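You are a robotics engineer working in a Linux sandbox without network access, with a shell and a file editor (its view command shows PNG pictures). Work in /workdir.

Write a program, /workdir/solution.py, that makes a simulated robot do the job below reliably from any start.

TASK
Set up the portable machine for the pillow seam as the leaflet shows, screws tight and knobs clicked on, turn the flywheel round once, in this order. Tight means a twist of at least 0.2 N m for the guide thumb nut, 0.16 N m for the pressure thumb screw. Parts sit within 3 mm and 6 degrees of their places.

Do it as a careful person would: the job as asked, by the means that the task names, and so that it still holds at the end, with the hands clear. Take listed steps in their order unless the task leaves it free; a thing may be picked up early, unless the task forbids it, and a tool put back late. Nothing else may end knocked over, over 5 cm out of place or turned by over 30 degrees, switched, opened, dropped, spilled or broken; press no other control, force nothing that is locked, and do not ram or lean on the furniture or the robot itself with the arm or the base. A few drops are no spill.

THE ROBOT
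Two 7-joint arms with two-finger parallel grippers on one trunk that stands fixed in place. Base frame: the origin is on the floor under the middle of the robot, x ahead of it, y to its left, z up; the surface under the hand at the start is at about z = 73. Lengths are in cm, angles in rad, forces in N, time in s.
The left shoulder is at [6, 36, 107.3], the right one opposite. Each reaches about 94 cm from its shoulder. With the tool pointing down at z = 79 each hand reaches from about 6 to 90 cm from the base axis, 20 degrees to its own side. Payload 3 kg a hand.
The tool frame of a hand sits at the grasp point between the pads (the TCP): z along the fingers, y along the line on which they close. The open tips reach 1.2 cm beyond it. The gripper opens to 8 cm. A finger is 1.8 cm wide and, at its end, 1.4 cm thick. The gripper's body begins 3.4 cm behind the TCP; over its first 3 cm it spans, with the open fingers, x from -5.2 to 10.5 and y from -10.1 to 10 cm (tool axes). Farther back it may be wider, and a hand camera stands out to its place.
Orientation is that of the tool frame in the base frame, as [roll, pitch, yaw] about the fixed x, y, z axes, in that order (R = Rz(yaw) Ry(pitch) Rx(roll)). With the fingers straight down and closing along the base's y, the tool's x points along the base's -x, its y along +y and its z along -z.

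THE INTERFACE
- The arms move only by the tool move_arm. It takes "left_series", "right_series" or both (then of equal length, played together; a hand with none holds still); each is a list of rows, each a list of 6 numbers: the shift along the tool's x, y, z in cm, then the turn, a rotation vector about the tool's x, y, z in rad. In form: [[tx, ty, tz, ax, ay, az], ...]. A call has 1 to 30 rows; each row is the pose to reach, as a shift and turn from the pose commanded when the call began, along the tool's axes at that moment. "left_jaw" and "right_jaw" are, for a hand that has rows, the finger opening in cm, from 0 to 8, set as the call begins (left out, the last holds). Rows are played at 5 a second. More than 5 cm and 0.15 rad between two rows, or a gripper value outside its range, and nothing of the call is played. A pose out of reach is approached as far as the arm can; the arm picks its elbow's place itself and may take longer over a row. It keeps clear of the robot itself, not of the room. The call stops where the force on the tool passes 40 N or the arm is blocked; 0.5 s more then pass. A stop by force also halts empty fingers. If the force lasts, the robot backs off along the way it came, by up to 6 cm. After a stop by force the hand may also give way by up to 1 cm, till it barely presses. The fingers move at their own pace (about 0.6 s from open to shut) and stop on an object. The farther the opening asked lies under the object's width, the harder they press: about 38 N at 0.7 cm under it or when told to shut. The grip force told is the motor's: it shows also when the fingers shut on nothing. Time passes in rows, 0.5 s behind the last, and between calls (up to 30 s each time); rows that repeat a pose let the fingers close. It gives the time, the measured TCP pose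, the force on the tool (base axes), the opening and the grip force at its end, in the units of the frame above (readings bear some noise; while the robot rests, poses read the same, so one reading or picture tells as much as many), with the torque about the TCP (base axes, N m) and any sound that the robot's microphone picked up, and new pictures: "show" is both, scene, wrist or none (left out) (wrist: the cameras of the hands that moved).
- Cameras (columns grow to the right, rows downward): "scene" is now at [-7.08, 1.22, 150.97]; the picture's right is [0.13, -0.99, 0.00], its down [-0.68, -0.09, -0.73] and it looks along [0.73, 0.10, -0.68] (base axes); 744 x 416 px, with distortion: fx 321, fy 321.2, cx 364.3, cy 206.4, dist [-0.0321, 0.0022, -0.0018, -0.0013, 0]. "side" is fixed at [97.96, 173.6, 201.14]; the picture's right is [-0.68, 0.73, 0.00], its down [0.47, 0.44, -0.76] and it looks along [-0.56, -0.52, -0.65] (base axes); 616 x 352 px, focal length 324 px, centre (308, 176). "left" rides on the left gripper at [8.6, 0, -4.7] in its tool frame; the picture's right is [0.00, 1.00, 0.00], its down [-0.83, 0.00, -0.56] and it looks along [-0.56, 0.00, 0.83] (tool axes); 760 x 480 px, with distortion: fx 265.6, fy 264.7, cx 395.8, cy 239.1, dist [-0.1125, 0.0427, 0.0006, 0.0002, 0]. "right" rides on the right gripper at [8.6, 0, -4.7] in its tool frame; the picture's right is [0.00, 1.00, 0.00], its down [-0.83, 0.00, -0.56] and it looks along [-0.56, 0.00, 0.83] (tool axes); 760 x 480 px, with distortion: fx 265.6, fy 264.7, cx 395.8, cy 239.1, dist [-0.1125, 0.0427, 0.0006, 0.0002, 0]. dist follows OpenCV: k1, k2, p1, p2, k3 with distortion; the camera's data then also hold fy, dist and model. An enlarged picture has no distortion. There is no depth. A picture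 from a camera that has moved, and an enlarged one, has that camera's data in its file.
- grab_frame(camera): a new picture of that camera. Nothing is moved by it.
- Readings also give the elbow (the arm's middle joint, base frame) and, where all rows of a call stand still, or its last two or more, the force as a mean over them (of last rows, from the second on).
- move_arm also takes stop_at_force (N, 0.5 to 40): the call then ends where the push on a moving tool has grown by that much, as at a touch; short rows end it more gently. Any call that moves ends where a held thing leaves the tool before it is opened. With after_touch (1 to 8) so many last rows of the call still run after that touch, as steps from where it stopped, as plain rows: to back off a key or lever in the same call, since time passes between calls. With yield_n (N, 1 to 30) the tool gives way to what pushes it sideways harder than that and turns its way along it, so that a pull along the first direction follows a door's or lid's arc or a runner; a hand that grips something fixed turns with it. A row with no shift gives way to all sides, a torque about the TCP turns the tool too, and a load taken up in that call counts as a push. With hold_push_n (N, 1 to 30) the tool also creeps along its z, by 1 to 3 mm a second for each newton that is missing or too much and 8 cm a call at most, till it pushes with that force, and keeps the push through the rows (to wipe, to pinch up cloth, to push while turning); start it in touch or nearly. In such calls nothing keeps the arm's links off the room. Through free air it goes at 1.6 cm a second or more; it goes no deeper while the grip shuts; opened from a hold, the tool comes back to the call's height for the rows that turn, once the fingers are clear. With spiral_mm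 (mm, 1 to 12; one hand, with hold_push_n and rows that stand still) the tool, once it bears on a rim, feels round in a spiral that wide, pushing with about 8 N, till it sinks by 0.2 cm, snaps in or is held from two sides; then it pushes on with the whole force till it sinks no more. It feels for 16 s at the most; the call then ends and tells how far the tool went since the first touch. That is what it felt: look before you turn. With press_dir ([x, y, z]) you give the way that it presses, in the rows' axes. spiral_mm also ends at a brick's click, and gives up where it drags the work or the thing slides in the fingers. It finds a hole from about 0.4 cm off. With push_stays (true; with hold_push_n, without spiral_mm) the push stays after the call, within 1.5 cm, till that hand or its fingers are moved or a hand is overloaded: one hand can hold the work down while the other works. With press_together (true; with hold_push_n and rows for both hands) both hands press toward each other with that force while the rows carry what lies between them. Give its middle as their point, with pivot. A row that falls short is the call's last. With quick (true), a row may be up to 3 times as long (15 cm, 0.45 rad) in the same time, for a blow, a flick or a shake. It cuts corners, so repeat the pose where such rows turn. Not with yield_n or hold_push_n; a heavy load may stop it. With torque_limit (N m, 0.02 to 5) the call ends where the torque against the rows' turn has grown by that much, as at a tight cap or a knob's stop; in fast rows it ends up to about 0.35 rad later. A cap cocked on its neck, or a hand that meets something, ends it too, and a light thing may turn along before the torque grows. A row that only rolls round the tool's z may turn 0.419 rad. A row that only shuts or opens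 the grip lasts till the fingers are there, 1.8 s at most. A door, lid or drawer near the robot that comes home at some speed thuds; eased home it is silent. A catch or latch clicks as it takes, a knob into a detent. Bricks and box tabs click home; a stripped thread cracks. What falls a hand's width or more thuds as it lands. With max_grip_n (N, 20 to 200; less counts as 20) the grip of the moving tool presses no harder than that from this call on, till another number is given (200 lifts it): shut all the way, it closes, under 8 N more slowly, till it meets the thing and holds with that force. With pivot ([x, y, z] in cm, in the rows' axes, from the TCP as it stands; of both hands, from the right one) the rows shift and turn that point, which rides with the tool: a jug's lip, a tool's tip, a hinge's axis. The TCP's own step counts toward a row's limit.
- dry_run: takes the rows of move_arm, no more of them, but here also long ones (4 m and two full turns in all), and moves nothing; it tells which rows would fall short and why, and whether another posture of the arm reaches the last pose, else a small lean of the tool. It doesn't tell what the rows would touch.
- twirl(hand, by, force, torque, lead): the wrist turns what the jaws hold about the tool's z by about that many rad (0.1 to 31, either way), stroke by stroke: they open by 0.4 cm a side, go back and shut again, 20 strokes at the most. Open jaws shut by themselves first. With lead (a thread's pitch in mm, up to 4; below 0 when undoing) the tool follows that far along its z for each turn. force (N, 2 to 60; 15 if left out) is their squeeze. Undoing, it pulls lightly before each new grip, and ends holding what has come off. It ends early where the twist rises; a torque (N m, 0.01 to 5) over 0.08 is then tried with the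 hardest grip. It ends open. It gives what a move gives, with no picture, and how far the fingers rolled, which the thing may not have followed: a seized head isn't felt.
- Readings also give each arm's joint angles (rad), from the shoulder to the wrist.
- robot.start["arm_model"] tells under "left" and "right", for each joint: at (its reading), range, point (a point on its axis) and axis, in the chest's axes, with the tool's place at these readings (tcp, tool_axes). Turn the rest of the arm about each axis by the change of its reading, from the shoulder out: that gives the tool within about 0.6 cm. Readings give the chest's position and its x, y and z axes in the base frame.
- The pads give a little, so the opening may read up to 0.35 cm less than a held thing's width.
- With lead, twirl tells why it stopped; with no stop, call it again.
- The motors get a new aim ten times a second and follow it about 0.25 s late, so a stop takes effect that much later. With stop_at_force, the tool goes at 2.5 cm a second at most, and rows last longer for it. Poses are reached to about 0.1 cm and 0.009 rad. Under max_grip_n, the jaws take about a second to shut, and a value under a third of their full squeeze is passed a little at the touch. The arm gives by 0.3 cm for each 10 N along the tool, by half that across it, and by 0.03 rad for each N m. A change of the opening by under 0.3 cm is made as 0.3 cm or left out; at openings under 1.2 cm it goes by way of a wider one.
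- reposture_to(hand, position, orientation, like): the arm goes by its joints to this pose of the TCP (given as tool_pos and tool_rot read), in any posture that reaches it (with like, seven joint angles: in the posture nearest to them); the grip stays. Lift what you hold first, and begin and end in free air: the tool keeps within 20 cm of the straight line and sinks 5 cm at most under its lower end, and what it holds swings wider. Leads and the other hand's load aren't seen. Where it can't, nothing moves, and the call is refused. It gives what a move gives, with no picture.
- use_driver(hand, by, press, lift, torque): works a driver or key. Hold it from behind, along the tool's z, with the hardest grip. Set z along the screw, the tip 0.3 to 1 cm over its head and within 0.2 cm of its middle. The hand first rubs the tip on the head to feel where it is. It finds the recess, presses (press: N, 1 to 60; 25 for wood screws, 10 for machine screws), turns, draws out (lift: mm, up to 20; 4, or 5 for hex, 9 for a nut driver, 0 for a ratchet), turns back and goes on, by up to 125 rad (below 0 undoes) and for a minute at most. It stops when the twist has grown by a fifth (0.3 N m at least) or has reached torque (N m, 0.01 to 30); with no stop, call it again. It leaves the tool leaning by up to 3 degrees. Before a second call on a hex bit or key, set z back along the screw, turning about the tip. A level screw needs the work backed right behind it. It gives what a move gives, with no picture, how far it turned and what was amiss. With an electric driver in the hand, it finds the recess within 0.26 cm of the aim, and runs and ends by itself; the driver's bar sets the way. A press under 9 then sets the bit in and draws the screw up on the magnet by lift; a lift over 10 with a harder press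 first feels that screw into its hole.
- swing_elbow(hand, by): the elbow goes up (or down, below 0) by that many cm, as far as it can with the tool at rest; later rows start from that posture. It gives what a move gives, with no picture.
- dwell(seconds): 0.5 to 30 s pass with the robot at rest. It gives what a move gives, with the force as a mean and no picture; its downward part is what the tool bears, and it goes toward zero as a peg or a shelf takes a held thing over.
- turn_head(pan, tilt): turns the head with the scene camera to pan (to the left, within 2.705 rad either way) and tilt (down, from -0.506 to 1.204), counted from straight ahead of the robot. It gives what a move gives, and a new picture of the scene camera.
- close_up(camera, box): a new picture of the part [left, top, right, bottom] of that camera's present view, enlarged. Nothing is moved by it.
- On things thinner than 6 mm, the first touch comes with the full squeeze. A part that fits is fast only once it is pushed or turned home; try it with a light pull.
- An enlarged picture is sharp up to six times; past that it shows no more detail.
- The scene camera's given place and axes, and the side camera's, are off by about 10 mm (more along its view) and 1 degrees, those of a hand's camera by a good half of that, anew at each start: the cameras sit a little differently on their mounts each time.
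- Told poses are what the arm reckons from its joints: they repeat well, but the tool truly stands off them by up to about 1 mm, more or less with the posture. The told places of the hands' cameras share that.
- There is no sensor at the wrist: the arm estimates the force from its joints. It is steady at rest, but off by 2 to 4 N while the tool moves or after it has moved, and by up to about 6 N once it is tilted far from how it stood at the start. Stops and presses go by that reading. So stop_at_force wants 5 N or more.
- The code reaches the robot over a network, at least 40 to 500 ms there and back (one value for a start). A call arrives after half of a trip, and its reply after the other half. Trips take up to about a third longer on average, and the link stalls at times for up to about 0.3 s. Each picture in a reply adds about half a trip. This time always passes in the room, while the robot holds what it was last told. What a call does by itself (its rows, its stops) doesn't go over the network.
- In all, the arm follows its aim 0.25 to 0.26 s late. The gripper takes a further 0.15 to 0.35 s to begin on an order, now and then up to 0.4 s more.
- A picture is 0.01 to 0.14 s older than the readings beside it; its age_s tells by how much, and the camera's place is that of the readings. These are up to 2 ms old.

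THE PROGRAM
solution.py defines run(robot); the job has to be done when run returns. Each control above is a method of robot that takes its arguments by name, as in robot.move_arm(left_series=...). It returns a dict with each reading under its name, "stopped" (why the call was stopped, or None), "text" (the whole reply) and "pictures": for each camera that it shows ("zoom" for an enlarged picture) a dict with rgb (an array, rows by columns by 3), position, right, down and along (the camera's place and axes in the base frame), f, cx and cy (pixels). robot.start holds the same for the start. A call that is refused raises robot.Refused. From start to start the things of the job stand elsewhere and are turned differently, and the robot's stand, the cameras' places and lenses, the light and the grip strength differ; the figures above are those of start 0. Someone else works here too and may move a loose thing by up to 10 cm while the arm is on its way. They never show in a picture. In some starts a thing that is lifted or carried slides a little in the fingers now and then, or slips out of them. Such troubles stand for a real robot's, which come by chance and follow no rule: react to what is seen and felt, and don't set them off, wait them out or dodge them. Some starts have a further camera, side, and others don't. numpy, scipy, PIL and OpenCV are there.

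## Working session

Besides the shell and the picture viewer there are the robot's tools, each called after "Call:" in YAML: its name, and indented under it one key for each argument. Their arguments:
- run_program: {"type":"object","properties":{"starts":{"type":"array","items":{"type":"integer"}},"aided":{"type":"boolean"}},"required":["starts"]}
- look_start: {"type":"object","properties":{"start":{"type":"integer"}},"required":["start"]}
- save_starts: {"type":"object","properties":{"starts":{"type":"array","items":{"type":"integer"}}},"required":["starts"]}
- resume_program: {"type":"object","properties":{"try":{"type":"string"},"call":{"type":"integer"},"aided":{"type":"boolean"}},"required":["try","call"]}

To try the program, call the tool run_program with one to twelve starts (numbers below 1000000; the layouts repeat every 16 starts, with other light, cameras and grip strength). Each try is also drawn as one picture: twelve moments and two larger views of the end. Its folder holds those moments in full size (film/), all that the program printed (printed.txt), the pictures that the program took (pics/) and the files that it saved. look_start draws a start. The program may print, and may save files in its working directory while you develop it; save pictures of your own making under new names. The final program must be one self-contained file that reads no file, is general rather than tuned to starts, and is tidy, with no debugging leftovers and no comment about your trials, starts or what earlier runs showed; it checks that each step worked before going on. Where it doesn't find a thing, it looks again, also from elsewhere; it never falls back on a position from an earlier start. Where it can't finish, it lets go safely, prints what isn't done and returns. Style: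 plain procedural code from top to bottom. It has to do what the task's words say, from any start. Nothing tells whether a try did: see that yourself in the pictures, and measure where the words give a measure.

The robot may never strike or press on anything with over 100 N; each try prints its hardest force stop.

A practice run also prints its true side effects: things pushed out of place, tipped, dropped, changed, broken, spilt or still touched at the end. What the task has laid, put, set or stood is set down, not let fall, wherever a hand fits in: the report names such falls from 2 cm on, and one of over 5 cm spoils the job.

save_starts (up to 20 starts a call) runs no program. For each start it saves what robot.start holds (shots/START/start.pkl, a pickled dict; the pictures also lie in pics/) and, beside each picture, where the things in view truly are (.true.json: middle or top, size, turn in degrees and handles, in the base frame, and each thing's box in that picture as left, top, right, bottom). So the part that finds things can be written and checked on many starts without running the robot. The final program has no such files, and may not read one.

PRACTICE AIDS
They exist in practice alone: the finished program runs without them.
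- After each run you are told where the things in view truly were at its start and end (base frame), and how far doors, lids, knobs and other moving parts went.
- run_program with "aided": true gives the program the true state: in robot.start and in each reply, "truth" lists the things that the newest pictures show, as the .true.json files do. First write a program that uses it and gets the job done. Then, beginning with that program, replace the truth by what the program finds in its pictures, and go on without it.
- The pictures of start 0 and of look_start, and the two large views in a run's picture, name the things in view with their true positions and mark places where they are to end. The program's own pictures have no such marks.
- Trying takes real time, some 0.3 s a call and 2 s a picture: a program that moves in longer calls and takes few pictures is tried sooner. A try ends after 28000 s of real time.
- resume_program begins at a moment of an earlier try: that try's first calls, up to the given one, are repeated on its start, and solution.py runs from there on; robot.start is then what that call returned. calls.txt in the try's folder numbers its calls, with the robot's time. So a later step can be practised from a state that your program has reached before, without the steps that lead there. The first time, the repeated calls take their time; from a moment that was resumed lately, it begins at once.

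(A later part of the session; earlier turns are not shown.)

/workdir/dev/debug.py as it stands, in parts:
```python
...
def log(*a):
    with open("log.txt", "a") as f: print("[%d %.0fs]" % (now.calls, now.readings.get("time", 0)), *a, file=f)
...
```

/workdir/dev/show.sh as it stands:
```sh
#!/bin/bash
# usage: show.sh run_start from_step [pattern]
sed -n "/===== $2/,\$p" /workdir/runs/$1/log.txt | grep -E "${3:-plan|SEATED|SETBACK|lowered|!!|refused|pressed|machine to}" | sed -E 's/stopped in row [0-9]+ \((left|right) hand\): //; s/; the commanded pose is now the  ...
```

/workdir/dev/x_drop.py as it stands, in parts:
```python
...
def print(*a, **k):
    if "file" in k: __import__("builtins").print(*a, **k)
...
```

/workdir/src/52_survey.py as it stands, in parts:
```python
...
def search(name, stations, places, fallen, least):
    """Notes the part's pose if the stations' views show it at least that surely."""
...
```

```bash
cd /workdir && ls runs/044_start167 | grep -E "^k(5[0-9][0-9])" | head -30; dev/show.sh 044_start167 extension | cut -c1-220 | head -24; cat src/32_fit.py src/30_camera.py
```

```text
k535_084_machine.jpg
k535_085_nut.jpg
k535_086_nut.jpg
k539_087_extension.jpg
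k541_088_extension.jpg
k543_089_extension.jpg
k549_090_extension.jpg
k553_091_extension.jpg
k553_092_machine.jpg
k555_093_extension.jpg
k559_094_extension.jpg
k583_095_extension.jpg
k585_096_extension.jpg
k587_097_extension.jpg
k594_098_extension.jpg
k598_099_extension.jpg
k598_100_machine.jpg
[536 1128s] plan extension l(62,49) y-0 t28 m6.6 l(71,26) y-1 t28 m3.3 True
[555 1164s] SETBACK the extension has turned in the fingers
[561 1180s] lowered [-0.05 0.17 0.24] [1.0, 0.6, 0.5] ERR [-0.13 0.36 0.21] tilt 0/0
[580 1201s] plan extension l(52,14) y-91 t28 m6.2 l(71,26) y-1 t28 m0.3 True
[600 1240s] SETBACK the extension has turned in the fingers
[606 1257s] lowered [0.03 0.22 0.26] [0.2, -0.1, -0.1] ERR [-0.17 0.32 0.24] tilt 0/0
[625 1278s] plan extension l(52,14) y-91 t29 m6.2 l(71,27) y-1 t28 m-2.7 True
[642 1314s] SETBACK the extension has turned in the fingers
[648 1330s] lowered [0.05 0.19 0.25] [1.7, 1.6, -0.6] ERR [-0.14 0.39 0.22] tilt 0/0
[667 1350s] plan extension l(52,14) y-91 t28 m6.2 l(71,26) y-1 t28 m-5.7 True
[686 1388s] SETBACK the extension has turned in the fingers
[692 1405s] lowered [0.09 0.18 0.25] [1.3, 1.0, -0.1] ERR [-0.1 0.38 0.23] tilt 0/0
[711 1424s] plan extension l(52,14) y-91 t28 m6.2 l(71,27) y-1 t28 m-8.7 True
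[731 1464s] SETBACK the extension has turned in the fingers
[737 1480s] lowered [-0.07 0.1 0.22] [1.9, 1.7, -0.8] ERR [-0.16 0.4 0.2] tilt 0/0
[756 1499s] plan extension l(52,14) y-91 t29 m6.2 l(71,27) y-1 t28 m-11.7 True
[776 1539s] SETBACK the extension has turned in the fingers
[782 1555s] lowered [-0.04 0.13 0.25] [1.3, 0.2, -1.3] ERR [-0.13 0.34 0.22] tilt 0/0
[801 1574s] plan extension l(52,14) y-91 t28 m6.2 l(71,27) y-1 t28 m-14.7 True
[821 1614s] SETBACK the extension has turned in the fingers
[827 1630s] lowered [0.04 0.09 0.23] [2.2, 0.8, -1.6] ERR [-0.15 0.39 0.2] tilt 0/0
[846 1651s] plan extension l(52,14) y-90 t28 m6.3 l(71,27) y-1 t28 m-17.7 True
[865 1689s] SETBACK the extension has turned in the fingers
[871 1704s] lowered [-0.02 0.16 0.26] [1.9, 1.0, -0.3] ERR [-0.22 0.36 0.23] tilt 0/0
# ---------------------------------------------------------------- fitting shapes to pictures

def outline(view, edges, pose):
    """Points of the edges as this view sees them, with their directions."""
    points, along, radius = carry(pose, edges[:, :3]), edges[:, 3:6] @ pose[:3, :3].T, edges[:, 6:7]
    aside = np.cross(along, camera_of(view)[:3, 3] - points)
    near = np.minimum(abs(radius) / (length(aside)[:, None] + 1e-9), 1)
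    aside = unit(aside)
    return points + radius * np.sqrt(1 - near ** 2) * aside + abs(radius) * near * np.cross(aside, along), along


def edge_offsets(view, points, along, reach):
    """For each point: the way across its edge, how far that way the picture's edge lies, and how clear it is."""
    across = unit(np.cross(along, points - camera_of(view)[:3, 3]))
    pixel = np.median(length(points - camera_of(view)[:3, 3])) / view.lens[0, 0]
    reach = max(reach, 2.5 * pixel)
    steps = np.arange(-np.ceil(reach / pixel) - 3, np.ceil(reach / pixel) + 3.1, 0.5) * pixel
    strip = (points[:, None, None] + across[:, None, None] * steps[:, None, None]
             + along[:, None, None] * pixel * np.arange(-3, 3.1, 1.5)[:, None])
    profile = sample(view.image, project(view, strip)).astype(np.float32).mean(2)
    slope = length(cv2.GaussianBlur(profile[:, 4:] - profile[:, :-4], (7, 1), 1.3))
    before, peak, after, steps = slope[:, :-2], slope[:, 1:-1], slope[:, 2:], steps[3:-3]
    clearness = peak ** 2 / (peak ** 2 + 9 ** 2) * ((peak >= before) & (peak > after))
    best = np.arange(len(points)), np.argmax(clearness * peak ** 0.25 * np.exp(-(steps / reach) ** 2), 1)
    finer = (before[best] - after[best]) / np.minimum(before[best] - 2 * peak[best] + after[best], -1e-6)
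    return across, steps[best[1]] + np.clip(finer, -1, 1) * pixel / 4, clearness[best], pixel


def fit(shapes, pose, views, doubt, axes=None, reaches=(0.4, 0.2, 0.1, 0.06), others=(), within=None):
    """Moves the shapes till their edges lie on those in the views.

    doubt says how far pose may be off (three shifts, three turns) in the frame axes. within keeps to the edges
    that near to its origin. Returns the pose and the share of the edges in sight that were found.
    """
    edges, axes = edges_of(shapes), pose if axes is None else axes
    if within:
        edges = edges[length(carry(pose, edges[:, :3]) - axes[:3, 3]) < within]
    stiffness, twist, share = 1 / np.r_[doubt[:3], np.radians(doubt[3:])] ** 2, np.zeros(6), 0
    for reach in reaches:
        seen = None
        for _ in range(3):
            trial = axes @ from_twist(twist) @ inverse(axes) @ pose
            outlines = [outline(view, edges, trial) for view in views]
            seen = seen or [in_sight(view, points + edges[:, 7:] * unit(points - camera_of(view)[:3, 3]), placed(shapes, trial) + list(others))
                            for view, (points, _) in zip(views, outlines)]
            rows = []
            for view, (points, along), keep in zip(views, outlines, seen):
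                if keep.any():
                    across, offset, clearness, pixel = edge_offsets(view, points[keep], along[keep], reach)
                    across, lever = across @ axes[:3, :3], carry(inverse(axes), points[keep]) - twist[:3]
                    broadside = length(np.cross(along[keep], unit(points[keep] - camera_of(view)[:3, 3])))
                    rows.append(np.c_[across, np.cross(lever, across), offset, clearness, broadside, np.full(keep.sum(), pixel)])
            if not rows:
                return pose, 0
            rows = np.vstack(rows)
            effect, (offset, clearness, broadside, pixel), change = rows[:, :6], rows[:, 6:].T, np.zeros(6)
            for slack in reach * np.array([1, 0.5, 0.3, 0.25]):
                weight = clearness * broadside ** 2 / (slack ** 2 + (offset - effect @ change) ** 2) / 8
                change = np.linalg.solve(effect.T @ (effect * weight[:, None]) + np.diag(stiffness),
                                         effect.T @ (weight * offset) - stiffness * twist)
            twist += change
            share = np.sum(clearness * (abs(offset) < np.maximum(reach / 2, 1.5 * pixel))) / max(len(rows), 30)
    return axes @ from_twist(twist) @ inverse(axes) @ pose, share


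# ---------------------------------------------------------------- cameras

def make_view(picture, hand, opening):
    """A picture without distortion, with the told pose of its camera."""
    lens = np.array([[picture["f"], 0, picture["cx"]],
                     [0, picture.get("fy", picture["f"]), picture["cy"]], [0, 0, 1]])
    image = picture["rgb"]
    if "dist" in picture:
        image = cv2.undistort(image, lens, np.array(picture["dist"]))
    told = frame(picture["position"])
    told[:3, :3] = Rotation.from_matrix(np.c_[picture["right"], picture["down"], picture["along"]]).as_matrix()
    return SimpleNamespace(image=image, lens=lens, told=told, hand=hand, opening=opening, load=[])


def camera_of(view):
    return view.told @ now.mount_error[view.hand]


def project(view, points):
    seen = carry(view.lens @ inverse(camera_of(view))[:3], points)
    return seen[..., :2] / np.maximum(seen[..., 2:], 1e-3)


def sample(image, pixels):
    """Image values at an array of pixel places; zero outside the image."""
    flat = np.clip(pixels, -9, 9999).reshape(-1, 2).astype(np.float32)
    table = np.resize(flat, (len(flat) // 1000 + 1, 1000, 2))
    values = cv2.remap(image, table, None, cv2.INTER_LINEAR).reshape((-1,) + image.shape[2:])
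    return values[:len(flat)].reshape(pixels.shape[:-1] + image.shape[2:])


def matched_rays(stations):
    """Pairs of rays to the same spot. A station is a list of views from one place."""
    sift, features, pairs = cv2.SIFT_create(1200, contrastThreshold=0.02), [], []
    for views in stations:
        rays, looks = [], []
        for view in views:
            spots, look = sift.detectAndCompute(cv2.cvtColor(view.image, cv2.COLOR_RGB2GRAY), None)
            if spots:
                pixels = np.array([(spot.pt[0] - 0.25, spot.pt[1] - 0.25, 1) for spot in spots])
                rays.append(unit(pixels @ np.linalg.inv(view.lens).T))
                looks.append(look)
        features.append((views[0].told, np.vstack(rays), np.vstack(looks)))
    for (told_a, rays_a, looks_a), (told_b, rays_b, looks_b) in combinations(features, 2):
        found = [best for best, second in cv2.BFMatcher().knnMatch(looks_a, looks_b, k=2)
                 if best.distance < 0.75 * second.distance]
        a, b = rays_a[[m.queryIdx for m in found]], rays_b[[m.trainIdx for m in found]]
        moving = length(a - b) > 0.01
        pairs.append((told_a, told_b, a[moving], b[moving]))
    return pairs


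def meet_rays(pairs, mount_error):
    """By what angle each pair of rays misses each other, and where they come closest."""
    misses, spots = [], []
    for told_a, told_b, a, b in pairs:
        first, second = told_a @ mount_error, told_b @ mount_error
        a, b, base = a @ first[:3, :3].T, b @ second[:3, :3].T, second[:3, 3] - first[:3, 3]
        across = np.cross(a, b)
        far_a, far_b = (np.sum(np.cross(base, ray) * across, 1) / length(across) ** 2 for ray in (b, a))
        sound = (np.minimum(far_a, far_b) > 8) & (np.maximum(far_a, far_b) < 90) & (length(across) > 0.15)
        misses.append(np.where(sound, unit(across) @ base / np.hypot(far_a, far_b), 1))
        spots.append(first[:3, 3] + a * far_a[:, None])
    return np.concatenate(misses), np.vstack(spots)


def calibrate(hand, stations):
    """Finds how the camera sits on its mount, and returns the spots that it saw in the room."""
    pairs, twist = matched_rays(stations), np.zeros(6)
    for tolerance in (0.01, 0.003, 0.001, 0.0005):
        twist = least_squares(lambda t: meet_rays(pairs, from_twist(t))[0], twist, loss="arctan",
                              f_scale=2 * tolerance, x_scale=[1, 1, 1, 0.03, 0.03, 0.03], max_nfev=40).x
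    misses, spots = meet_rays(pairs, from_twist(twist))
    now.mount_error[hand] = from_twist(twist)
    return spots[abs(misses) < 0.0015]


def centre_tool(hand, views):
    """Shifts the tool frame sideways to the plane in which the two open fingers mirror each other."""
    def shades(points):
        return np.median([tones(view, carry(view.tool, points))[:, 2] for view in views], 0)

    finger = np.array(list(product([0.5], views[0].opening / 2 + np.arange(-0.8, 2.2, 0.04), np.arange(-0.6, 1.8, 0.08))))
    shift = max(np.arange(-0.2, 0.2, 0.01),
                key=lambda y: np.corrcoef(shades(finger + (0, y, 0)), shades(finger * (1, -1, 1) + (0, y, 0)))[0, 1])
    log("centre", hand, "%.2f" % shift)  # DEBUG
    now.tool_error[hand] = frame((0, shift, 0))
    note_readings(now.readings)
```

View /workdir/runs/044_start167/k555_093_extension.jpg

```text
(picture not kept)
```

```bash
cd /workdir && grep -n -E "^\[(53[6-9]|54[0-9]|55[0-5]) " runs/044_start167/trace.txt | cut -c1-200; grep -n -E "table|centre|found" runs/044_start167/trace.txt | head -26 | cut -c1-200; cat src/22_models.py
```

```text
def knob_shapes(colour):
    return [drum(1.6, (0.12, 1.6), colour, bevel=0.22), drum(1.51, (0, 0.12), colour),
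            drum(1.09, (1.6, 1.6)), drum(0.93, (1.6, 1.6)), drum(0.38, (0, 0.9))]


def tray_shapes(x, y):
    rims = [block((-x, x), (y - 0.5, y), (0, 1.3), "beige"), block((x - 0.5, x), (-y, y), (0, 1.3), "beige")]
    return [block((0.5 - x, x - 0.5), (0.5 - y, y - 0.5), (0, TRAY_FLOOR), "beige"), *rims, *placed(rims, frame(yaw=180))]


# The machine's frame has x toward the flywheel and y away from its front; every origin is the middle of the foot.
WELL, STUD, WHEEL = (-9.35, -3.26), (-3.28, -4.84), (19.25, 1.9, 16.8)
PRESSURE, TENSION, WIDTH, STUB, WINDER = [(x, 1.9) for x in (-9.9, -4.1, 1.9, 8.3, 14.7)]
TRAYS, TRAY_FLOOR, LEAFLET_LEAN, PIN_LEAN, WALL = ("wide tray", "narrow tray"), 0.7, 30, 99, -80.5
SHAPES = {
    "machine": [
        drum(1.74, (4.0, 4.55), None, WELL),
        block((-11.95, -6.75), (-5.15, -1.37), (4.55, 5.3)),
        block((-17.8, 17.8), (-6.95, 6.95), (0, 1.47), "teal"),
        block((-13.33, 17.78), (-6.94, 6.94), (1.47, 5.3), "slate"),
        block((-11.3, 16.75), (-1.19, 4.94), (15.4, 20.5), "white", 0.3),
        block((-12.37, -6.67), (-1.19, 4.94), (11.4, 19.5), "white", 0.3),
        block((10.93, 17.8), (-1.19, 4.94), (4.0, 19.5), "white", 0.3),
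        *placed([drum(1.25, (-2.8, 2.8), "white")], frame((-11.12, 1.9, 19.25), roll=90)),
        *placed([drum(1.25, (-2.8, 2.8), "white")], frame((16.55, 1.9, 19.25), roll=90)),
        *placed([drum(3.14, (-1.3, 1.15), "teal", bevel=0.46)], frame(WHEEL, pitch=90)),
        *placed([drum(1.9, (1.2, 2.05), "teal", bevel=0.24)], frame((14.55, 0, 12.6), roll=90)),
        block((-10.06, -8.65), (0.43, 3.53), (6.9, 7.0), "steel"),
        drum(0.25, (7.0, 11.3), "steel", (-9.38, 2.85)),
        drum(0.25, (5.3, 5.77), "steel", (-7.44, -0.05), 0.1),
        drum(0.25, (5.3, 5.77), "steel", (-11.24, -6.24), 0.1),
        drum(0.25, (5.3, 6.1), "steel", (-5.27, -4.84), 0.1),
        drum(0.29, (5.3, 7.9), "steel", STUD, 0.1),
        drum(0.34, (1.47, 3.15), "steel", (-15.6, -4.0), 0.1),
        drum(0.34, (1.47, 3.15), "steel", (-15.6, 4.0), 0.1),
        drum(0.39, (20.5, 21.65), "steel", PRESSURE, 0.1),
        *[drum(0.34, (20.5, 21.35), "steel", at, 0.12) for at in (TENSION, WIDTH, STUB)],
        drum(0.26, (20.8, 22.4), "steel", WINDER, 0.09),
        drum(0.84, (20.5, 20.8), "steel", WINDER),
        drum(0.43, (20.5, 21.8), "slate", (16.38, 2.87), 0.03)],
    "mat": [block((-21.0, 21.0), (-26.0, 26.0), (0, 0), "mat")],
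    "wall": [block((-120, 90), (-150, WALL), (0, 150), "white")],    # in the mat's frame
    "basket": [block((-10.7, 10.7), (-9.8, 9.8), (0, 5.9), "brown")],
    "leaflet": placed([block((0, 0.2), (-24, 24), (0, 38.0), "white")], frame(pitch=LEAFLET_LEAN)),
    "wide tray": tray_shapes(15.3, 9.85),
    "narrow tray": tray_shapes(15.3, 8.25),
    "case": [drum(1.7, (0, 1.35), "black"), drum(1.1, (0.2, 1.1)), drum(1.25, (1.1, 1.35))],
    "bobbin": [drum(1.02, (1.05, 1.15), "white"), drum(0.96, (0.08, 1.05), "orange"), drum(1.02, (0, 0.08), "white"),
               drum(0.31, (0, 1.15))],
    "plate": [block((-2.8, 2.8), (-5.3, 5.3), (0, 0.5), "steel"), block((-1.7, 1.7), (-3.4, 0.0), (0, 0.5)),
              drum(0.32, (0, 0.5), None, (1.9, 1.5)), drum(0.32, (0, 0.5), None, (-1.9, -4.7))],
    "cover": [block((-1.95, 1.95), (-1.95, 1.95), (0.5, 0.68), "sky"), block((-1.6, 1.6), (-1.6, 1.6), (0, 0.5), "sky"),
              block((-1.07, 1.07), (-0.28, 0.28), (0.68, 1.58), "sky")],
    "guide": [block((-1.28, 3.17), (-3.57, -0.85), (0, 1.0), "olive"),
              block((-1.28, -0.37), (-0.85, 3.57), (0, 1.0), "olive"),
              block((-3.17, -1.28), (1.65, 3.57), (0.55, 1.22), "olive"),
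              drum(0.33, (0, 1.0), None, (-0.42, -2.2)), drum(0.37, (0, 1.0), None, (1.58, -2.2))],
    "nut": [drum(1.28, (0.3, 1.4), "steel", bevel=0.04), drum(0.75, (0, 0.3), "steel"), drum(0.33, (0, 1.4)), drum(0.75, (0, 0))],
    "extension": [block((-2.13, 2.13), (-6.97, 6.97), (0, 3.78), "slate"),
                  drum(0.42, (0, 1.7), None, (0, -4.0)), drum(0.42, (0, 1.7), None, (0, 4.0))],
    "width knob": knob_shapes("red"),
    "tension knob": knob_shapes("teal"),
    "screw": [drum(1.31, (0.15, 1.7), "steel", bevel=0.22), drum(1.18, (0, 0.15), "steel"), drum(0.43, (0, 1.3))],
    "spare bobbin": [drum(1.02, (1.08, 1.15), "blue"), drum(0.42, (0.07, 1.08), "blue"), drum(1.02, (0, 0.07), "blue"),
                     drum(0.31, (0, 1.15))],
    "pin": [drum(1.17, (0, 1.15), "white", bevel=0.14), drum(0.3, (1.15, 6.95), "white", bevel=0.12), drum(0.39, (0, 0.9))],
    "felt": [drum(1.59, (0, 0.38), "green"), drum(0.37, (0, 0.38))],
    "spool": [drum(1.3, (4.14, 4.38), "cream"), drum(1.22, (0.25, 4.14), "orange"), drum(1.3, (0, 0.25), "cream"),
              drum(0.36, (0, 4.38))],
    "cap": [drum(1.46, (0, 1.3), "yellow", bevel=0.15), drum(0.36, (0, 1.0))],
}

# Log ratios of red and blue to green and log brightness, against the table's wood; then how much each may vary.
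COLOURS = {
    "mat": (-0.47, 0.10, -0.62, 0.14, 0.07, 0.45), "beige": (-0.05, 0.06, -0.12, 0.03, 0.04, 0.45),
    "green": (-0.55, -0.14, -0.55, 0.2, 0.12, 0.55), "cream": (-0.10, 0.13, 0.3, 0.04, 0.05, 0.4),
    "orange": (0.55, -0.38, -0.7, 0.3, 0.25, 0.7), "blue": (-0.45, 0.58, -0.25, 0.25, 0.19, 0.7),
    "teal": (-0.42, 0.28, -0.5, 0.17, 0.09, 0.7), "red": (0.68, 0.16, -0.57, 0.35, 0.14, 0.7),
    "yellow": (0.05, -0.7, -0.15, 0.13, 0.38, 0.6), "black": (-0.12, 0.24, -1.05, 0.08, 0.1, 0.65),
    "slate": (-0.155, 0.29, -0.35, 0.06, 0.07, 0.7), "white": (-0.12, 0.21, 0.25, 0.06, 0.09, 0.65),
    "steel": (-0.12, 0.22, 0.0, 0.07, 0.11, 0.85), "sky": (-0.23, 0.30, 0.22, 0.08, 0.08, 0.45),
    "olive": (-0.103, 0.09, -0.35, 0.03, 0.07, 0.8), "brown": (0.09, -0.14, -0.55, 0.07, 0.1, 0.5),
    "fabric": (0.25, 0.15, -0.3, 0.3, 0.2, 0.7),
}
```

```bash
cd /workdir && cat dev/show.sh; ls runs/044_start167 | grep -v "^k" | head -40; dev/show.sh 044_start167 survey "table|centre|found" | head -28 | cut -c1-220;  dev/show.sh 044_start167 extension "." | head -12 | cut -c1-200
```

```text
#!/bin/bash
# usage: show.sh run_start from_step [pattern]
sed -n "/===== $2/,\$p" /workdir/runs/$1/log.txt | grep -E "${3:-plan|SEATED|SETBACK|lowered|!!|refused|pressed|machine to}" | sed -E 's/stopped in row [0-9]+ \((left|right) hand\): //; s/; the commanded pose is now the measured one//; s/the (left|right) tool went since the first touch//; s/  +/ /g; s/\[ /[/g; s/ \]/]/g' | cut -c1-${W:-170}
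calls.txt
film
film.png
log.txt
pics
printed.txt
solution.py
state_bobbin.pkl
state_case.pkl
state_cover.pkl
state_extension.pkl
state_guide.pkl
state_machine.pkl
state_nut.pkl
state_plate.pkl
state_survey.pkl
trace.txt
[72 57s] table 72.98397923591958 [array([-0.2 , -0.13, -1.19, -0.01, 0. , 0.02]), array([0.06, 0.31, -0.25, -0.01, -0.01, 0.])]
[72 57s] found machine 0.77 ERR [-0.08 -0.16 -0.] yaw -0.0
[72 57s] found mat 0.82 
[72 57s] found wide tray 0.73 
[72 57s] found narrow tray 0.77 
[72 57s] found basket 0.74 
[72 57s] found extension 0.70 ERR [0.03 0.01 0.] tilt 0/0
[72 57s] found spool 0.87 ERR [0.05 0.05 -0.02] tilt 0/0
[72 57s] found cap 0.76 ERR [0.06 0.05 0.11] tilt 0/0
[72 57s] found width knob 0.86 ERR [0.05 0.03 0.01] tilt 0/0
[72 57s] found tension knob 0.94 ERR [0.03 -0. -0.02] tilt 0/0
[72 57s] found felt 0.79 ERR [0.05 0.06 -0.03] tilt 0/0
[72 57s] found spare bobbin 0.89 ERR [0.02 0.08 0.03] tilt 0/0
[72 57s] found case 0.72 ERR [-0.2 0.08 -0.] tilt 0/0
[72 57s] found cover 0.81 ERR [-0.19 0.16 -0.05] tilt 0/0
[72 57s] found plate 0.79 ERR [-0.15 -0.06 0.09] tilt 0/0
[72 57s] found guide 0.74 ERR [0. -0.1 0.01] tilt 0/0
[72 57s] found bobbin 0.76 ERR [-0.19 0.07 0.04] tilt 0/0
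[72 57s] found pin 0.81 ERR [0.09 0.08 0.02] tilt 99/99
[72 57s] found nut 0.68 ERR [-0.12 0.06 0.07] tilt 0/0
[72 57s] found screw 0.77 ERR [0.04 0.04 0.06] tilt 0/0
[72 57s] found nut 0.68 ERR [-0.12 0.06 0.07] tilt 0/0
[72 57s] centre left -0.20
[72 57s] centre right 0.12
[580 1201s] found extension 0.95 ERR [0.15 -0.17 0.36] tilt 8/0
[625 1278s] found extension 0.95 ERR [0.04 -0.2 0.41] tilt 8/0
[667 1350s] found extension 0.95 ERR [0.12 -0.12 0.4] tilt 9/0
[711 1424s] found extension 0.92 ERR [0.16 -0.15 0.33] tilt 9/0
[535 1125s] ===== extension
[536 1128s] plan extension l(62,49) y-0 t28 m6.6 l(71,26) y-1 t28 m3.3 True
[539 1136s] seen 0.87 [-0.44 -0.23 0.28] ERR [-0.41 -0.22 0.28] tilt 0/0
[541 1140s] seen 0.85 [0.01 -0.01 0.04] ERR [-0.4 -0.23 0.26] tilt 0/0
[543 1144s] seen 0.71 [0.01 -0.01 0.03] ERR [-0.4 -0.24 0.25] tilt 0/0
[547 1152s] gripped 4.25 4.26
[549 1154s] in hand 0.43 0.47 [-0.03 -0.02 -0.06] ERR [-0.4 -0.17 0.3] tilt 0/1
[549 1154s] route (array([9.39, 17.32]), 17)
[551 1160s] posture [0.49 0.36 -0.31 2.29 0.36 0.02 -0.15] [0.37 0.35 -0.23 2.3 0.09 0.01 0.07]
[553 1162s] in hand 0.39 0.40 [-0.01 0.01 -0.02] ERR [-0.39 -0.21 0.24] tilt 0/0
[553 1162s] machine 0.74 [-0.05 0. 0.01 -0. -0. 0.08] ERR [-0.45 -0.13 0.14] yaw 0.3
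[555 1164s] in hand 0.46 0.39 [-0.01 0. 0.01] ERR [-0.29 -0.15 0.29] tilt 0/0
```

```bash
cd /workdir && grep -l "turned in the fingers" runs/*/trace.txt | head -40; echo; grep -c "turned in the fingers" runs/04*/trace.txt | grep -v ":0"; cat dev/debug.py
```

```text
# ---- debugging aids
import pickle, base64, zlib, time as _time
np.set_printoptions(precision=2, suppress=True, linewidth=200)
DEG = np.array([1, 1, 1, 57.3, 57.3, 57.3])
AB={'portable machine':'machine','bobbin case':'case','wound bobbin':'bobbin','throat plate':'plate','bobbin cover':'cover','half-inch edge guide':'guide','guide thumb nut':'nut','bed extension':'extension','width knob':'width knob','tension knob':'tension knob','pressure thumb screw':'screw','spare bobbin':'spare bobbin','spool holder pin':'pin','spool felt':'felt','top spool':'spool','spool cap':'cap'}
now.calls = 0; now.done_stages = []; TRUTH = {}; KEPT = [0]; LASTM = []; LASTP = {}
def log(*a):
    with open("log.txt", "a") as f: print("[%d %.0fs]" % (now.calls, now.readings.get("time", 0)), *a, file=f)
_call = call
def call(control, **arguments):
    reply = _call(control, **arguments)
    t = reply.get("truth")
    if t:
        for th in (t["things"] if isinstance(t, dict) and "things" in t else t):
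            if th["name"] in AB: TRUTH[AB[th["name"]]] = th
    if "machine" in TRUTH:
        m = np.r_[TRUTH["machine"]["centre"], TRUTH["machine"]["yaw"] / 8, TRUTH["machine"]["tilt"]]
        if LASTM and abs(m - LASTM[-1]).max() > 0.25 and now.subject != "machine": log("MOVED", (m - LASTM[-1]) * (1, 1, 1, 8, 1))
        LASTM.append(m)
    for n, th in TRUTH.items():
        held = getattr(now, "load", None) and now.load.name == n
        if n in LASTP and n != "machine" and not held and length(np.subtract(th["centre"], LASTP[n][0])) > 0.9:
            log("SHIFT", n, np.subtract(th["centre"], LASTP[n][0]), "since", LASTP[n][1], control, "hands %.0f %.0f" % tuple(length(tool(h)[:3, 3] - th["centre"]) for h in HANDS))
        if n not in LASTP or LASTP[n][2] is not th: LASTP[n] = th["centre"], now.calls, th
    with open("trace.txt", "a") as f:
        n = getattr(now, "subject", None); h = now.load.hand if getattr(now, "load", None) else None
        print("[%d]" % now.calls, control[:5], {k: v for k, v in arguments.items() if k[-3:] in ("jaw", "h_n", "rce")}, h and now.readings[h + "_ft_force"], h and tool(h)[:3, 3], n in STEPS and on_machine(n), "| pin" if n in ON_PIN else "", on_machine("pin") if n in ON_PIN else "", file=f)
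    return reply
def err(name, pose=None, spot=None):
    pose = now.poses.get(name) if pose is None else pose
    if name not in TRUTH or pose is None: return ""
    t = TRUTH[name]
    if name == "machine":
        s = (0, 0, 0) if spot is None else spot
        return "ERR %s yaw %.1f" % (carry(pose, s) - carry(frame((*t["centre"][:2], t["centre"][2] - 11.2), t["yaw"]), s), (yaw_of(pose) - t["yaw"] + 180) % 360 - 180)
    return "ERR %s tilt %.0f/%d" % (carry(pose, middle(name)) - t["centre"], np.degrees(np.arccos(np.clip(pose[2, 2], -1, 1))), t["tilt"])
def on_machine(name):
    if name not in TRUTH or "machine" not in TRUTH: return ""
    m, t = TRUTH["machine"], TRUTH[name]
    return "%s yaw %.0f tilt %d" % (carry(inverse(frame((*m["centre"][:2], m["centre"][2] - 11.2), m["yaw"])), t["centre"]) - middle(name) - STEPS[name].seat, t["yaw"] - m["yaw"], t["tilt"])
def descr(a):
    T=a.tool; y=np.degrees(np.arctan2(-T[0,1],T[1,1])); t=np.degrees(np.arctan2(-T[2,0],-T[2,2]))
    return '%s(%.0f,%.0f) y%.0f t%.0f m%.1f'%(a.hand[0],T[0,3],T[1,3],y,t,a.merit)
def keep(views, name, pose):
    for v in views:
        p,a=outline(v,edges_of(SHAPES[name]),pose); k=in_sight(v,p,placed(SHAPES[name],pose)+known_shapes(name)); im=v.image.copy()
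        for q in np.round(project(v,p[k])).astype(int): im[q[1]-1:q[1]+2,q[0]-1:q[0]+2]=(255,0,255); im[q[1],q[0]]=(255,255,0)
        KEPT[0]+=1; cv2.imwrite("k%03d_%03d_%s.jpg"%(now.calls,KEPT[0],name.replace(" ","")),im[::-1,::-1,::-1])
def checkpoint(name):
    if name in now.done_stages or name in SKIP: return True
    pickle.dump({k: v for k, v in vars(now).items() if k not in ("robot", "readings")}, open("state_%s.pkl" % name.replace(" ", ""), "wb"))
    now.done_stages.append(name); log("=====", name)
    if name == STOP: raise SystemExit
    return False
def restore(robot):
    if "arm_model" in robot.start and robot.start.get("time", 0) == 0: return False
    vars(now).update(clicked=set(), aim=None, failed=[], run_down=0)
    vars(now).update(pickle.loads(zlib.decompress(base64.b64decode(STATE))), robot=robot, tools={}); note_readings(robot.start)
    return True
def final_look():
    m = now.poses.get("machine", frame((65, 10, 73)))
    call("turn_head", pan=float(np.arctan2(m[1, 3], m[0, 3] + 7)), tilt=0.75)
    log("FINAL", "; ".join("%s %s" % (n, on_machine(n)) for n in STEPS))
```

```bash
cd /workdir && cat > dev/calib.py <<'EOF'
import re,glob,sys,numpy as np
np.set_printoptions(precision=2,suppress=True,linewidth=200)
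seen=set()
for d in sorted(glob.glob('runs/0[2-9]*_start*'),reverse=True):
    try: L=open(d+'/log.txt').read().splitlines()
    except: continue
    s=d.split('start')[1]
    c={}; e={'l':[],'r':[]}; h=None; me=None
    for l in L:
        m=re.search(r'centre (\w+) (\S+)',l)
        if m: c[m[1][0]]=float(m[2])
        m=re.search(r'\] table \S+ (.*)',l)
        if m: me=[np.array([float(x) for x in re.findall(r'-?\d+\.\d*',a)]) for a in m[1].split('array')[1:]]
        m=re.search(r'plan \D*?([lr])\(',l)
        if m: h=m[1]
        m=re.search(r'seen (\S+) \[.*?\] ERR \[(.*?)\]',l)
        if m and h and float(m[1])>0.6: e[h].append([float(x) for x in m[2].split()])
    if len(c)==2 and s not in seen and e['l'] and e['r']:
        seen.add(s)
        ml,mr=np.median(e['l'],0),np.median(e['r'],0)
        flag='*' if max(np.abs(ml).max(),np.abs(mr).max())>0.2 or max(abs(c['l']),abs(c['r']))>0.14 else ''
        if flag or len(sys.argv)>1: print(d[5:],'%5.2f %5.2f'%(c['l'],c['r']),ml,mr,me[0][:3],me[1][:3])
print(len(seen))
EOF
python3 dev/calib.py; grep -c "turned in the fingers" runs/*/log.txt | grep -v ":0"
```

```text
044_start167 -0.20  0.12 [-0.25  0.26  0.26] [0.06 0.09 0.  ] [-0.2  -0.13 -1.19] [ 0.06  0.31 -0.25]
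035_start137  0.09 -0.06 [-0.02  0.01  0.  ] [-0.12 -0.1  -0.38] [ 0.48 -0.04 -0.25] [-1.02 -0.72 -0.28]
032_start115  0.07 -0.08 [-0.16 -0.05  0.86] [-0.09 -0.09 -0.05] [-0.41 -0.04  1.62] [ 0.17 -0.15  0.28]
029_start96 -0.16  0.08 [ 0.04 -0.16  0.07] [-0.04  0.1   0.19] [-0.61 -0.01  0.27] [-0.1   0.52  1.22]
027_start2 -0.02  0.02 [ 0.08  0.13 -0.03] [-0.14  0.06  0.22] [-0.05  0.05  0.16] [ 0.09 -0.08 -1.09]
51
runs/041_start145/log.txt:1
runs/043_start163/log.txt:2
runs/044_start167/log.txt:10
```

```bash
cd /workdir && W=210 dev/show.sh 044_start172 screw "." | head -70; cat dev/lib.py
```

```text
[775 1594s] ===== screw
[776 1597s] plan screw r(74,-22) y45 t-0 m7.9 r(52,6) y2 t0 m8.0 False
[780 1608s] seen 0.90 [-0. 0.05 0.08] ERR [0.12 -0.05 0.1] tilt 0/0
[782 1612s] seen 0.89 [-0.02 -0.01 0.03] ERR [0.1 -0.06 0.12] tilt 0/0
[784 1616s] seen 0.88 [0.01 0.01 -0.] ERR [0.11 -0.05 0.09] tilt 0/0
[786 1620s] gripped 2.48 2.56
[788 1622s] in hand 0.84 0.83 [0. -0.05 -0.11] ERR [0.1 -0.08 0.09] tilt 0/0
[788 1622s] route (array([6.4 , 4.55]), 22)
[790 1630s] posture [0.83 0.69 -0.08 1.91 0.1 0.55 0.64] [0.76 0.68 -0.02 1.91 0.02 0.55 0.69]
[791 1630s] in hand 0.83 0.86 [0. -0. -0.01] ERR [0.08 -0.04 0.11] tilt 0/0
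[793 1634s] stopped row 6 (right hand): the force on the tool changed [-0.8, 0.2, 0.1] short by [0.05 0.01 -0.32]
[793 1634s] lowered [-0.03 -0. 0.17] [-0.8, 0.2, 0.1] ERR [0.07 -0.1 0.04] tilt 0/0
[794 1636s] plan screw l(52,6) y2 t0 m8.0 l(68,29) y-13 t0 m8.3 True
[800 1649s] seen 0.78 [-0.06 0.24 0.11] ERR [0.04 0.14 0.08] tilt 0/0
[802 1654s] seen 0.74 [0.02 -0.01 -0.06] ERR [0.06 0.13 0.02] tilt 0/0
[804 1657s] seen 0.74 [0. -0. -0.01] ERR [0.07 0.13 0.01] tilt 0/0
[806 1662s] gripped 2.48 2.56
[808 1664s] in hand 0.77 0.84 [0. -0.03 -0.64] ERR [0.03 0.13 -0.01] tilt 1/1
[808 1664s] route (array([5.52, 27.24]), 25)
[809 1668s] !! move_arm thud []
[809 1668s] stopped row 18 (left hand): the held thing left the tool; [1.4, -1.0, 0.4] short by [14.78 0.56 4.7]
[809 1668s] SETBACK the held thing left the tool
[827 1684s] found screw 0.66 ERR [-0.17 0.1 0.54] tilt 58/180
[835 1701s] found screw 0.67 ERR [-0.02 0.07 0.03] tilt 180/180
[843 1728s] found screw 0.76 ERR [0.26 -0.04 0.11] tilt 156/180
[843 1728s] plan over screw r(57,27) y176 t-43 m3.1 r(48,5) y-90 t-100 m7.5 l(48,7) y109 t-107 m7.9
[847 1761s] seen 0.33 [0.28 -0.17 0.03] ERR [0.54 -0.2 0.14] tilt 156/180
[847 1761s] SETBACK the screw is not where it was
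[865 1781s] found screw 0.74 ERR [0.04 0.05 -0.12] tilt 180/180
[865 1781s] plan over screw r(57,27) y0 t30 m4.6 r(48,5) y-90 t-75 m7.8 l(48,7) y-0 t0 m7.9
[869 1807s] seen 0.71 [0.01 -0.14 0.3] ERR [0.05 -0.09 0.18] tilt 180/180
[871 1812s] seen 0.81 [0.06 -0.01 -0.02] ERR [0.11 -0.09 0.06] tilt 180/180
[873 1815s] seen 0.87 [0.04 -0. -0.03] ERR [0.15 -0.1 0.02] tilt 180/180
[878 1823s] gripped 2.51 2.62
[880 1825s] in hand 0.83 0.91 [-0.02 -0.03 -0.13] ERR [0.19 -0.06 0.05] tilt 180/179
[880 1825s] route (array([5.78, 24.65]), 21)
[881 1831s] !! move_arm thud []
[881 1831s] stopped row 23 (right hand): the held thing left the tool [2.6, 0.8, -2.4] short by [0.19 -0.06 -0.13]
[881 1831s] SETBACK the held thing left the tool
[882 1833s] !! move_arm thud, thud []
[899 1848s] found screw 0.42 ERR [48.81 0.84 73.63] tilt 90/90
[907 1864s] found screw 0.35 ERR [48.59 -3.24 73.77] tilt 90/90
[915 1882s] found screw 0.24 ERR [48.54 1.43 73.72] tilt 90/90
[987 1952s] found screw 0.39 ERR [53.92 15.56 88.71] tilt 114/90
[987 1952s] SETBACK the screw is nowhere to be seen
[1059 2039s] found screw 0.59 ERR [70.95 -38.92 68.42] tilt 62/90
[1059 2039s] plan clear screw r(86,-34) y-179 t-48 m3.6 r(52,6) y3 t-20 m6.1
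[1062 2077s] seen 0.20 [-0.08 0.1 0.] ERR [70.87 -38.85 68.42] tilt 62/90
[1062 2077s] SETBACK the screw is not where it was
[1079 2096s] found screw 0.00 
[1087 2111s] found screw 0.00 
[1095 2127s] found screw 0.04 ERR [69.07 -39.5 67.97] tilt 90/90
[1097 2146s] swing off [0.26, 0.059, 0.19, 1.932, -0.003, 1.239, 0.103] [0.41 0.06 0.04 1.93 0.01 1.24 0.09] None
[1167 2195s] found screw 0.37 ERR [49.58 15.34 89.43] tilt 90/90
[1167 2195s] SETBACK the screw is nowhere to be seen
[1239 2282s] found screw 0.37 ERR [50.31 23.51 88.83] tilt 90/90
[1239 2282s] SETBACK the screw is nowhere to be seen
[1311 2369s] found screw 0.64 ERR [70.78 -35.26 68.91] tilt 60/90
[1311 2369s] plan clear screw r(86,-30) y179 t-40 m5.3 r(55,-3) y1 t-10 m7.6
[1314 2408s] seen 0.13 [0.41 -0.03 -0.01] ERR [71.19 -35.3 68.9] tilt 60/90
[1314 2408s] SETBACK the screw is not where it was
[1331 2425s] found screw 0.39 ERR [70.31 -38.13 68.22] tilt 118/90
[1339 2443s] found screw 0.00 
[1347 2463s] found screw 0.00 
[1419 2538s] found screw 0.39 ERR [49.03 -3.63 73.8] tilt 90/90
[1419 2538s] SETBACK the screw is nowhere to be seen
[1491 2623s] found screw 0.60 ERR [70.46 -37.21 69.44] tilt 57/90
[1491 2623s] plan clear screw r(86,-32) y3 t23 m5.3 r(55,-3) y-179 t-10 m6.8
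[1494 2659s] seen 0.73 [-0.02 0.05 -0.05] ERR [70.43 -37.17 69.43] tilt 55/90
[1496 2663s] seen 0.15 [0.1 -0.03 -0.14] ERR [70.52 -37.19 69.29] tilt 55/90
import os; os.environ["OPENBLAS_NUM_THREADS"]="1"
import glob,json,pickle,os,sys,time
for f in sorted(glob.glob('/workdir/src/*.py')): exec(compile(open(f).read(),f,'exec'))
np.set_printoptions(precision=3,suppress=True,linewidth=170)
now.mount_error={h:np.eye(4) for h in HANDS}; now.failed=[]
MOUNT=np.eye(4); MOUNT[:3,:3]=np.c_[[0,1,0],[-.8271,0,-.562],[-.562,0,.8271]]; MOUNT[:3,3]=[8.35,0,-4.55]
def loadpic(f):
    c=json.load(open(f[:-4]+'.json')); c['rgb']=cv2.imread(f)[:,:,::-1].copy(); return c
def loadview(f,hand,tl=None,opening=8,mount=MOUNT):
    v=make_view(loadpic(f),hand,opening); v.tool=tl; v.file=f
    if tl is None: v.tool=v.told@inverse(mount)
    return v
def load_survey(d):
    log=pickle.load(open(d+'/log.pkl','rb'))[0]
    fs=[f for f in sorted(glob.glob(d+'/pics/*.png')) if '/000_' not in f]
    return [[loadview(f,h,t) for f in fs[5*i:5*i+5]] for i,(h,t) in enumerate(log)]
SURVEYS={0:'runs/015_start0',**{s:'runs/016_start%d'%s for s in(1,3,6,9,10,13)}}
AB={'portable machine':'machine','bobbin case':'case','wound bobbin':'bobbin','throat plate':'plate','bobbin cover':'cover','half-inch edge guide':'guide','guide thumb nut':'nut','bed extension':'extension','width knob':'width knob','tension knob':'tension knob','pressure thumb screw':'screw','spare bobbin':'spare bobbin','spool holder pin':'pin','spool felt':'felt','top spool':'spool','spool cap':'cap'}
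def truth(s):
    th={}
    for f in glob.glob(f'/workdir/shots/{s%16}/pics/*.true.json'):
        for t in json.load(open(f))['things']: th[AB[t['name']]]=t
    return th
def montage(ims,cols,out='/workdir/pics/a.png'):
    h=max(i.shape[0] for i in ims); w=max(i.shape[1] for i in ims)
    M=np.zeros((-(-len(ims)//cols)*h,cols*w,3),np.uint8)
    for k,i in enumerate(ims): M[k//cols*h:k//cols*h+i.shape[0],k%cols*w:k%cols*w+i.shape[1]]=np.clip(i,0,255)
    cv2.imwrite(out,M[:,:,::-1])
def draw(view,shapes,pose,size=300,others=(),margin=1.25,at=None,rad=None,text=''):
    p,a=outline(view,edges_of(shapes),pose); k=in_sight(view,p,placed(shapes,pose)+list(others)); uv=project(view,p)
    if at is None: c=(uv.min(0)+uv.max(0))/2; r=(uv.max(0)-uv.min(0)).max()/2*margin
    else: c=project(view,np.array(at)); r=rad*view.lens[0,0]/carry(inverse(camera_of(view)),at)[2]
    s=-size/2/r; A=np.array([[s,0,size/2-s*c[0]],[0,s,size/2-s*c[1]]])
    im=cv2.warpAffine(view.image,A,(size,size),flags=cv2.INTER_CUBIC)
    for q in uv[k]@A[:,:2].T+A[:,2]:
        q=np.round(q).astype(int)
        if 0<=q.min() and q.max()<size: im[q[1],q[0]]=(255,0,255); 
        if 0<=q.min() and q.max()<size-1: im[q[1]+1,q[0]]=(255,255,0)
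    if text: cv2.putText(im,text,(2,11),0,.38,(255,255,0))
    return im
def true_pose(t): return frame((*t['centre'][:2],t['centre'][2]-t['size'][2]/2),t['yaw'])
def old_views():
    V=[]
    for f in sorted(glob.glob('runs/005_start5/pics/*zoom.png'))[:-4]: V.append(loadview(f,'left'))
    for f in sorted(glob.glob('runs/006_start5/pics/*zoom.png')): V.append(loadview(f,'left' if int(os.path.basename(f)[:3])<38 else 'right'))
    return V
def stations_of(V):
    S=[]
    for v in V:
        if S and length(S[-1][0].told[:3,3]-v.told[:3,3])<.2: S[-1].append(v)
        else: S.append([v])
    return S
import re
def refine_dims(src,insts,reaches=(.2,.15,.1,.07,.05,.05),view_sigma=.1,fixed=(),tilt=.01,prior=.15):
    """src: model text; insts: list of [pose, views, others]; equal literals are tied"""
    names=[n for n in dict.fromkeys(re.findall(r'\d+\.\d+',src)) if n not in fixed]; x0=np.array([float(n) for n in names]); x=x0.copy()
    text=lambda x,f='%.7f': re.sub(r'\d+\.\d+',lambda m:f%x[names.index(m[0])] if m[0] in names else m[0],src)
    nd=len(x); nv=sum(len(i[1]) for i in insts); N=nd+6*len(insts)+3*nv; off=np.zeros((nv,3))
    for reach in reaches:
      for it in range(2):
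        sh=eval(text(x)); E=edges_of(sh,.1); dE=[]
        for k in range(nd):
            for e in(1e-4,-1e-4):
                E2=edges_of(eval(text(x+e*np.eye(nd)[k])),.1)
                if E2.shape==E.shape: dE.append((E2,e)); break
            else: dE.append((E,1))
        H=np.zeros((N,N)); g=np.zeros(N); j=0; res=[]
        for i,(P,vs,others) in enumerate(insts):
            for v in vs:
                Q=shifted(P,off[j]); p,a=outline(v,E,Q); k=in_sight(v,p,placed(sh,Q)+others)
                if k.sum()>5:
                    ac,o,c,px=edge_offsets(v,p[k],a[k],reach)
                    J=np.c_[np.array([np.sum((outline(v,E2[k],Q)[0]-p[k])*ac,1)/e for E2,e in dE]).T,ac,np.cross(p[k]-P[:3,3],ac),ac]
                    w=c/(max(reach/4,px/2)**2+o**2)/8; idx=np.r_[:nd,nd+6*i+np.arange(6),nd+6*len(insts)+3*j+np.arange(3)]
                    H[np.ix_(idx,idx)]+=J.T@(J*w[:,None]); g[idx]+=J.T@(w*o); res.append(c*(abs(o)<max(.03,px)))
                j+=1
        pr=np.r_[np.full(nd,1/prior**2),np.tile([1,1,1,1/tilt**2*100,1/tilt**2*100,1e3],len(insts)),np.full(3*nv,1/view_sigma**2)]
        d=np.linalg.solve(H+np.diag(pr),g-pr*np.r_[x-x0,np.zeros(6*len(insts)),off.ravel()])
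        x+=d[:nd]; off+=d[nd+6*len(insts):].reshape(-1,3)
        for i,I in enumerate(insts):
            t=d[nd+6*i:nd+6*i+6]; P=I[0].copy(); P[:3,:3]=Rotation.from_rotvec(t[3:]).as_matrix()@P[:3,:3]; P[:3,3]+=t[:3]; I[0]=P
    return text(x,'%.2f'),off,np.concatenate(res).mean()
def model_src(n):
    s=open('/workdir/src/22_models.py').read(); i=s.index('"%s": '%n)+len(n)+4
    if s[i]!='[': i=s.index('return ')+7
    j=i;d=0
    while True:
        d+=(s[j]=='[')-(s[j]==']'); j+=1
        if d==0: return s[i:j].replace('colour','"red"')
def setup(s):
    cal=pickle.load(open('/workdir/dev/cal.pkl','rb')); st=load_survey(SURVEYS[s]); now.mount_error=cal[s][0]; now.table=73.; now.poses={}; now.wood={h:np.zeros(3) for h in HANDS}
    wide=[v[0] for v in st]; tiles=sum([v[1:] for v in st],[])
    for h in HANDS: balance_colours(h,[v for v in wide if v.hand==h])
    return wide,tiles,cal[s][1]
def fake_world(s):
    global tool
    st=pickle.load(open('shots/%d/start.pkl'%s,'rb')); T=truth(s); now.table=73.; now.readings=st
    def tool(hand):
        r,p,y=np.degrees(st[hand+'_tool_rot']); return frame(st[hand+'_tool_pos'],y,p,r)
    now.arms={h:read_arm(st,h) for h in HANDS}
    f=np.array(T['felt']['centre'][:2]); f=np.round((f-(66.8,-13.5))/5)*5+(66.8,-13.5); M=frame((*(f+(.7,41)),73))
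    now.poses={'mat':M,'wall':M,'wide tray':M@frame((-4.6,21,0)),'narrow tray':M@frame((-4.6,-45,0)),'basket':M@frame((14,44.7,0)),'leaflet':M@frame((20,-43,0))}
    for n,t in T.items():
        now.poses[n]=true_pose(t)
        if n=='pin' and t['tilt']>45: now.poses[n]=frame(t['centre'],s*67,99)@frame(-middle(n))
    if os.path.exists('dev/poses%d.pkl'%s): now.poses['leaflet']=pickle.load(open('dev/poses%d.pkl'%s,'rb'))['leaflet']
def descr(a):
    T=a.tool; y=np.degrees(np.arctan2(-T[0,1],T[1,1])); t=np.degrees(np.arctan2(-T[2,0],-T[2,2]))
    return '%s(%.0f,%.0f) y%.0f t%.0f m%.1f'%(a.hand[0],T[0,3],T[1,3],y,t,a.merit)
def why(name,T,width,offsets=(),hands=HANDS):
    path=np.array(way_out(T,*offsets)); sh=obstacles(name); print(' room',np.round(hand_room(path,width+SLACK,sh),2).tolist())
    for h in hands:
        q=postures_for(h,path[:1]); print('  ',h,q[0].round(2),end=' ')
        for p in path:
            q,m=solve_arm(h,p[None],q,5); print('%.2f/%.1f'%(m[0],forearm_room(h,q,sh)[0]),end=' ')
        print()
def world(s):
    fake_world(s%16)
    for f in glob.glob('runs/027_start%d/state_machine.pkl'%(s%16)): now.poses['leaflet']=pickle.load(open(f,'rb'))['poses']['leaflet']
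    if s>=16:
        r=np.random.default_rng(s); d=np.r_[57.5+5*r.integers(5),7.5+5*r.integers(5),73]-now.poses['mat'][:3,3]
        now.poses={n:shifted(p,d) for n,p in now.poses.items()}
        if r.random()<.5: now.poses['machine']=now.poses['machine']@frame(yaw=180)
        P=now.poses['pin']
        if P[2,2]<.5:
            for _ in range(30):
                Q=frame(carry(P,middle('pin')),r.uniform(0,360),99)@frame(-middle('pin'))
                if clearance(carry(Q,skin('pin'))[None]+.3*UP,standing(obstacles('pin')))[0]>0: now.poses['pin']=Q; break
def survey_views(run):
    vars(now).update(pickle.load(open(run+'/state_machine.pkl','rb')))
    fs=[f for f in sorted(glob.glob(run+'/pics/*.png')) if '/000_' not in f][:50]
    st=[[loadview(f,HANDS[i>=5],None,8,now.first[HANDS[i>=5]].mount) for f in fs[5*i:5*i+5]] for i in range(10)]
    return [v[0] for v in st],sum([v[1:] for v in st],[])
def run_stations(run):
    """all look_all_round stations of a run, in order"""
    fs=[f for f in sorted(glob.glob(run+'/pics/*.png'),key=lambda f:int(os.path.basename(f).split('_')[0])) if '/000_' not in f]; S=[]
    for i,f in enumerate(fs):
        h=f[:-4].split('_')[-1]
        if h in HANDS and len(fs[i+1:i+5])==4 and all('zoom' in g for g in fs[i+1:i+5]):
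            V=[loadview(g,h,None,8,now.first[h].mount) for g in fs[i:i+5]]
            if length(V[0].told[:3,3]-V[4].told[:3,3])<.3: S.append(V)
    return S
def state(f):
    vars(now).update(pickle.load(open(f,'rb'))); now.poses['wall']=now.poses['mat']
def log(*a): print(*a)
def err(*a): return ''
def keep(*a): pass
def pic_of(run):
    fs=[f for f in sorted(glob.glob(run+'/pics/*.png'),key=lambda f:int(os.path.basename(f).split('_')[0])) if '/000_' not in f]
    return dict(zip([int(l.split()[0]) for l in open(run+'/calls.txt') if l.split()[3:4] and l.split()[3] in('close_up','grab_frame','turn_head')],fs))
def seat_views(run,step):
    """(views while lining up, hand, state) of the first go at a step"""
    L=open(run+'/log.txt').read().split('===== ')
    part=[p for p in L if p.startswith(step+'\n')]
    if not part: return None
    state(run+'/state_%s.pkl'%step.replace(' ','')); M=pic_of(run); V=[]; hand=None
    for l in part[0].splitlines():
        m=re.match(r'\[(\d+) \d+s\] (.*)',l)
        if not m: continue
        c,t=int(m[1]),m[2]
        if t.startswith('plan'): hand={'l':'left','r':'right'}[re.findall(r' ([lr])\(',t)[-1]]
        if t.startswith('machine 0'):
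            v=loadview(M[c],hand,None,STEPS[step].width,now.first[hand].mount); v.tool=v.tool@now.tool_error[hand]; v.line=t
            v.load=placed([drum(STEPS[step].width/2+.2,(-1.2,1.9),'white')],frame()); V.append(v)
        if V and (t.startswith(('lowered','SETBACK'))): break
    return V
DEG = np.array([1, 1, 1, 57.3, 57.3, 57.3])
```

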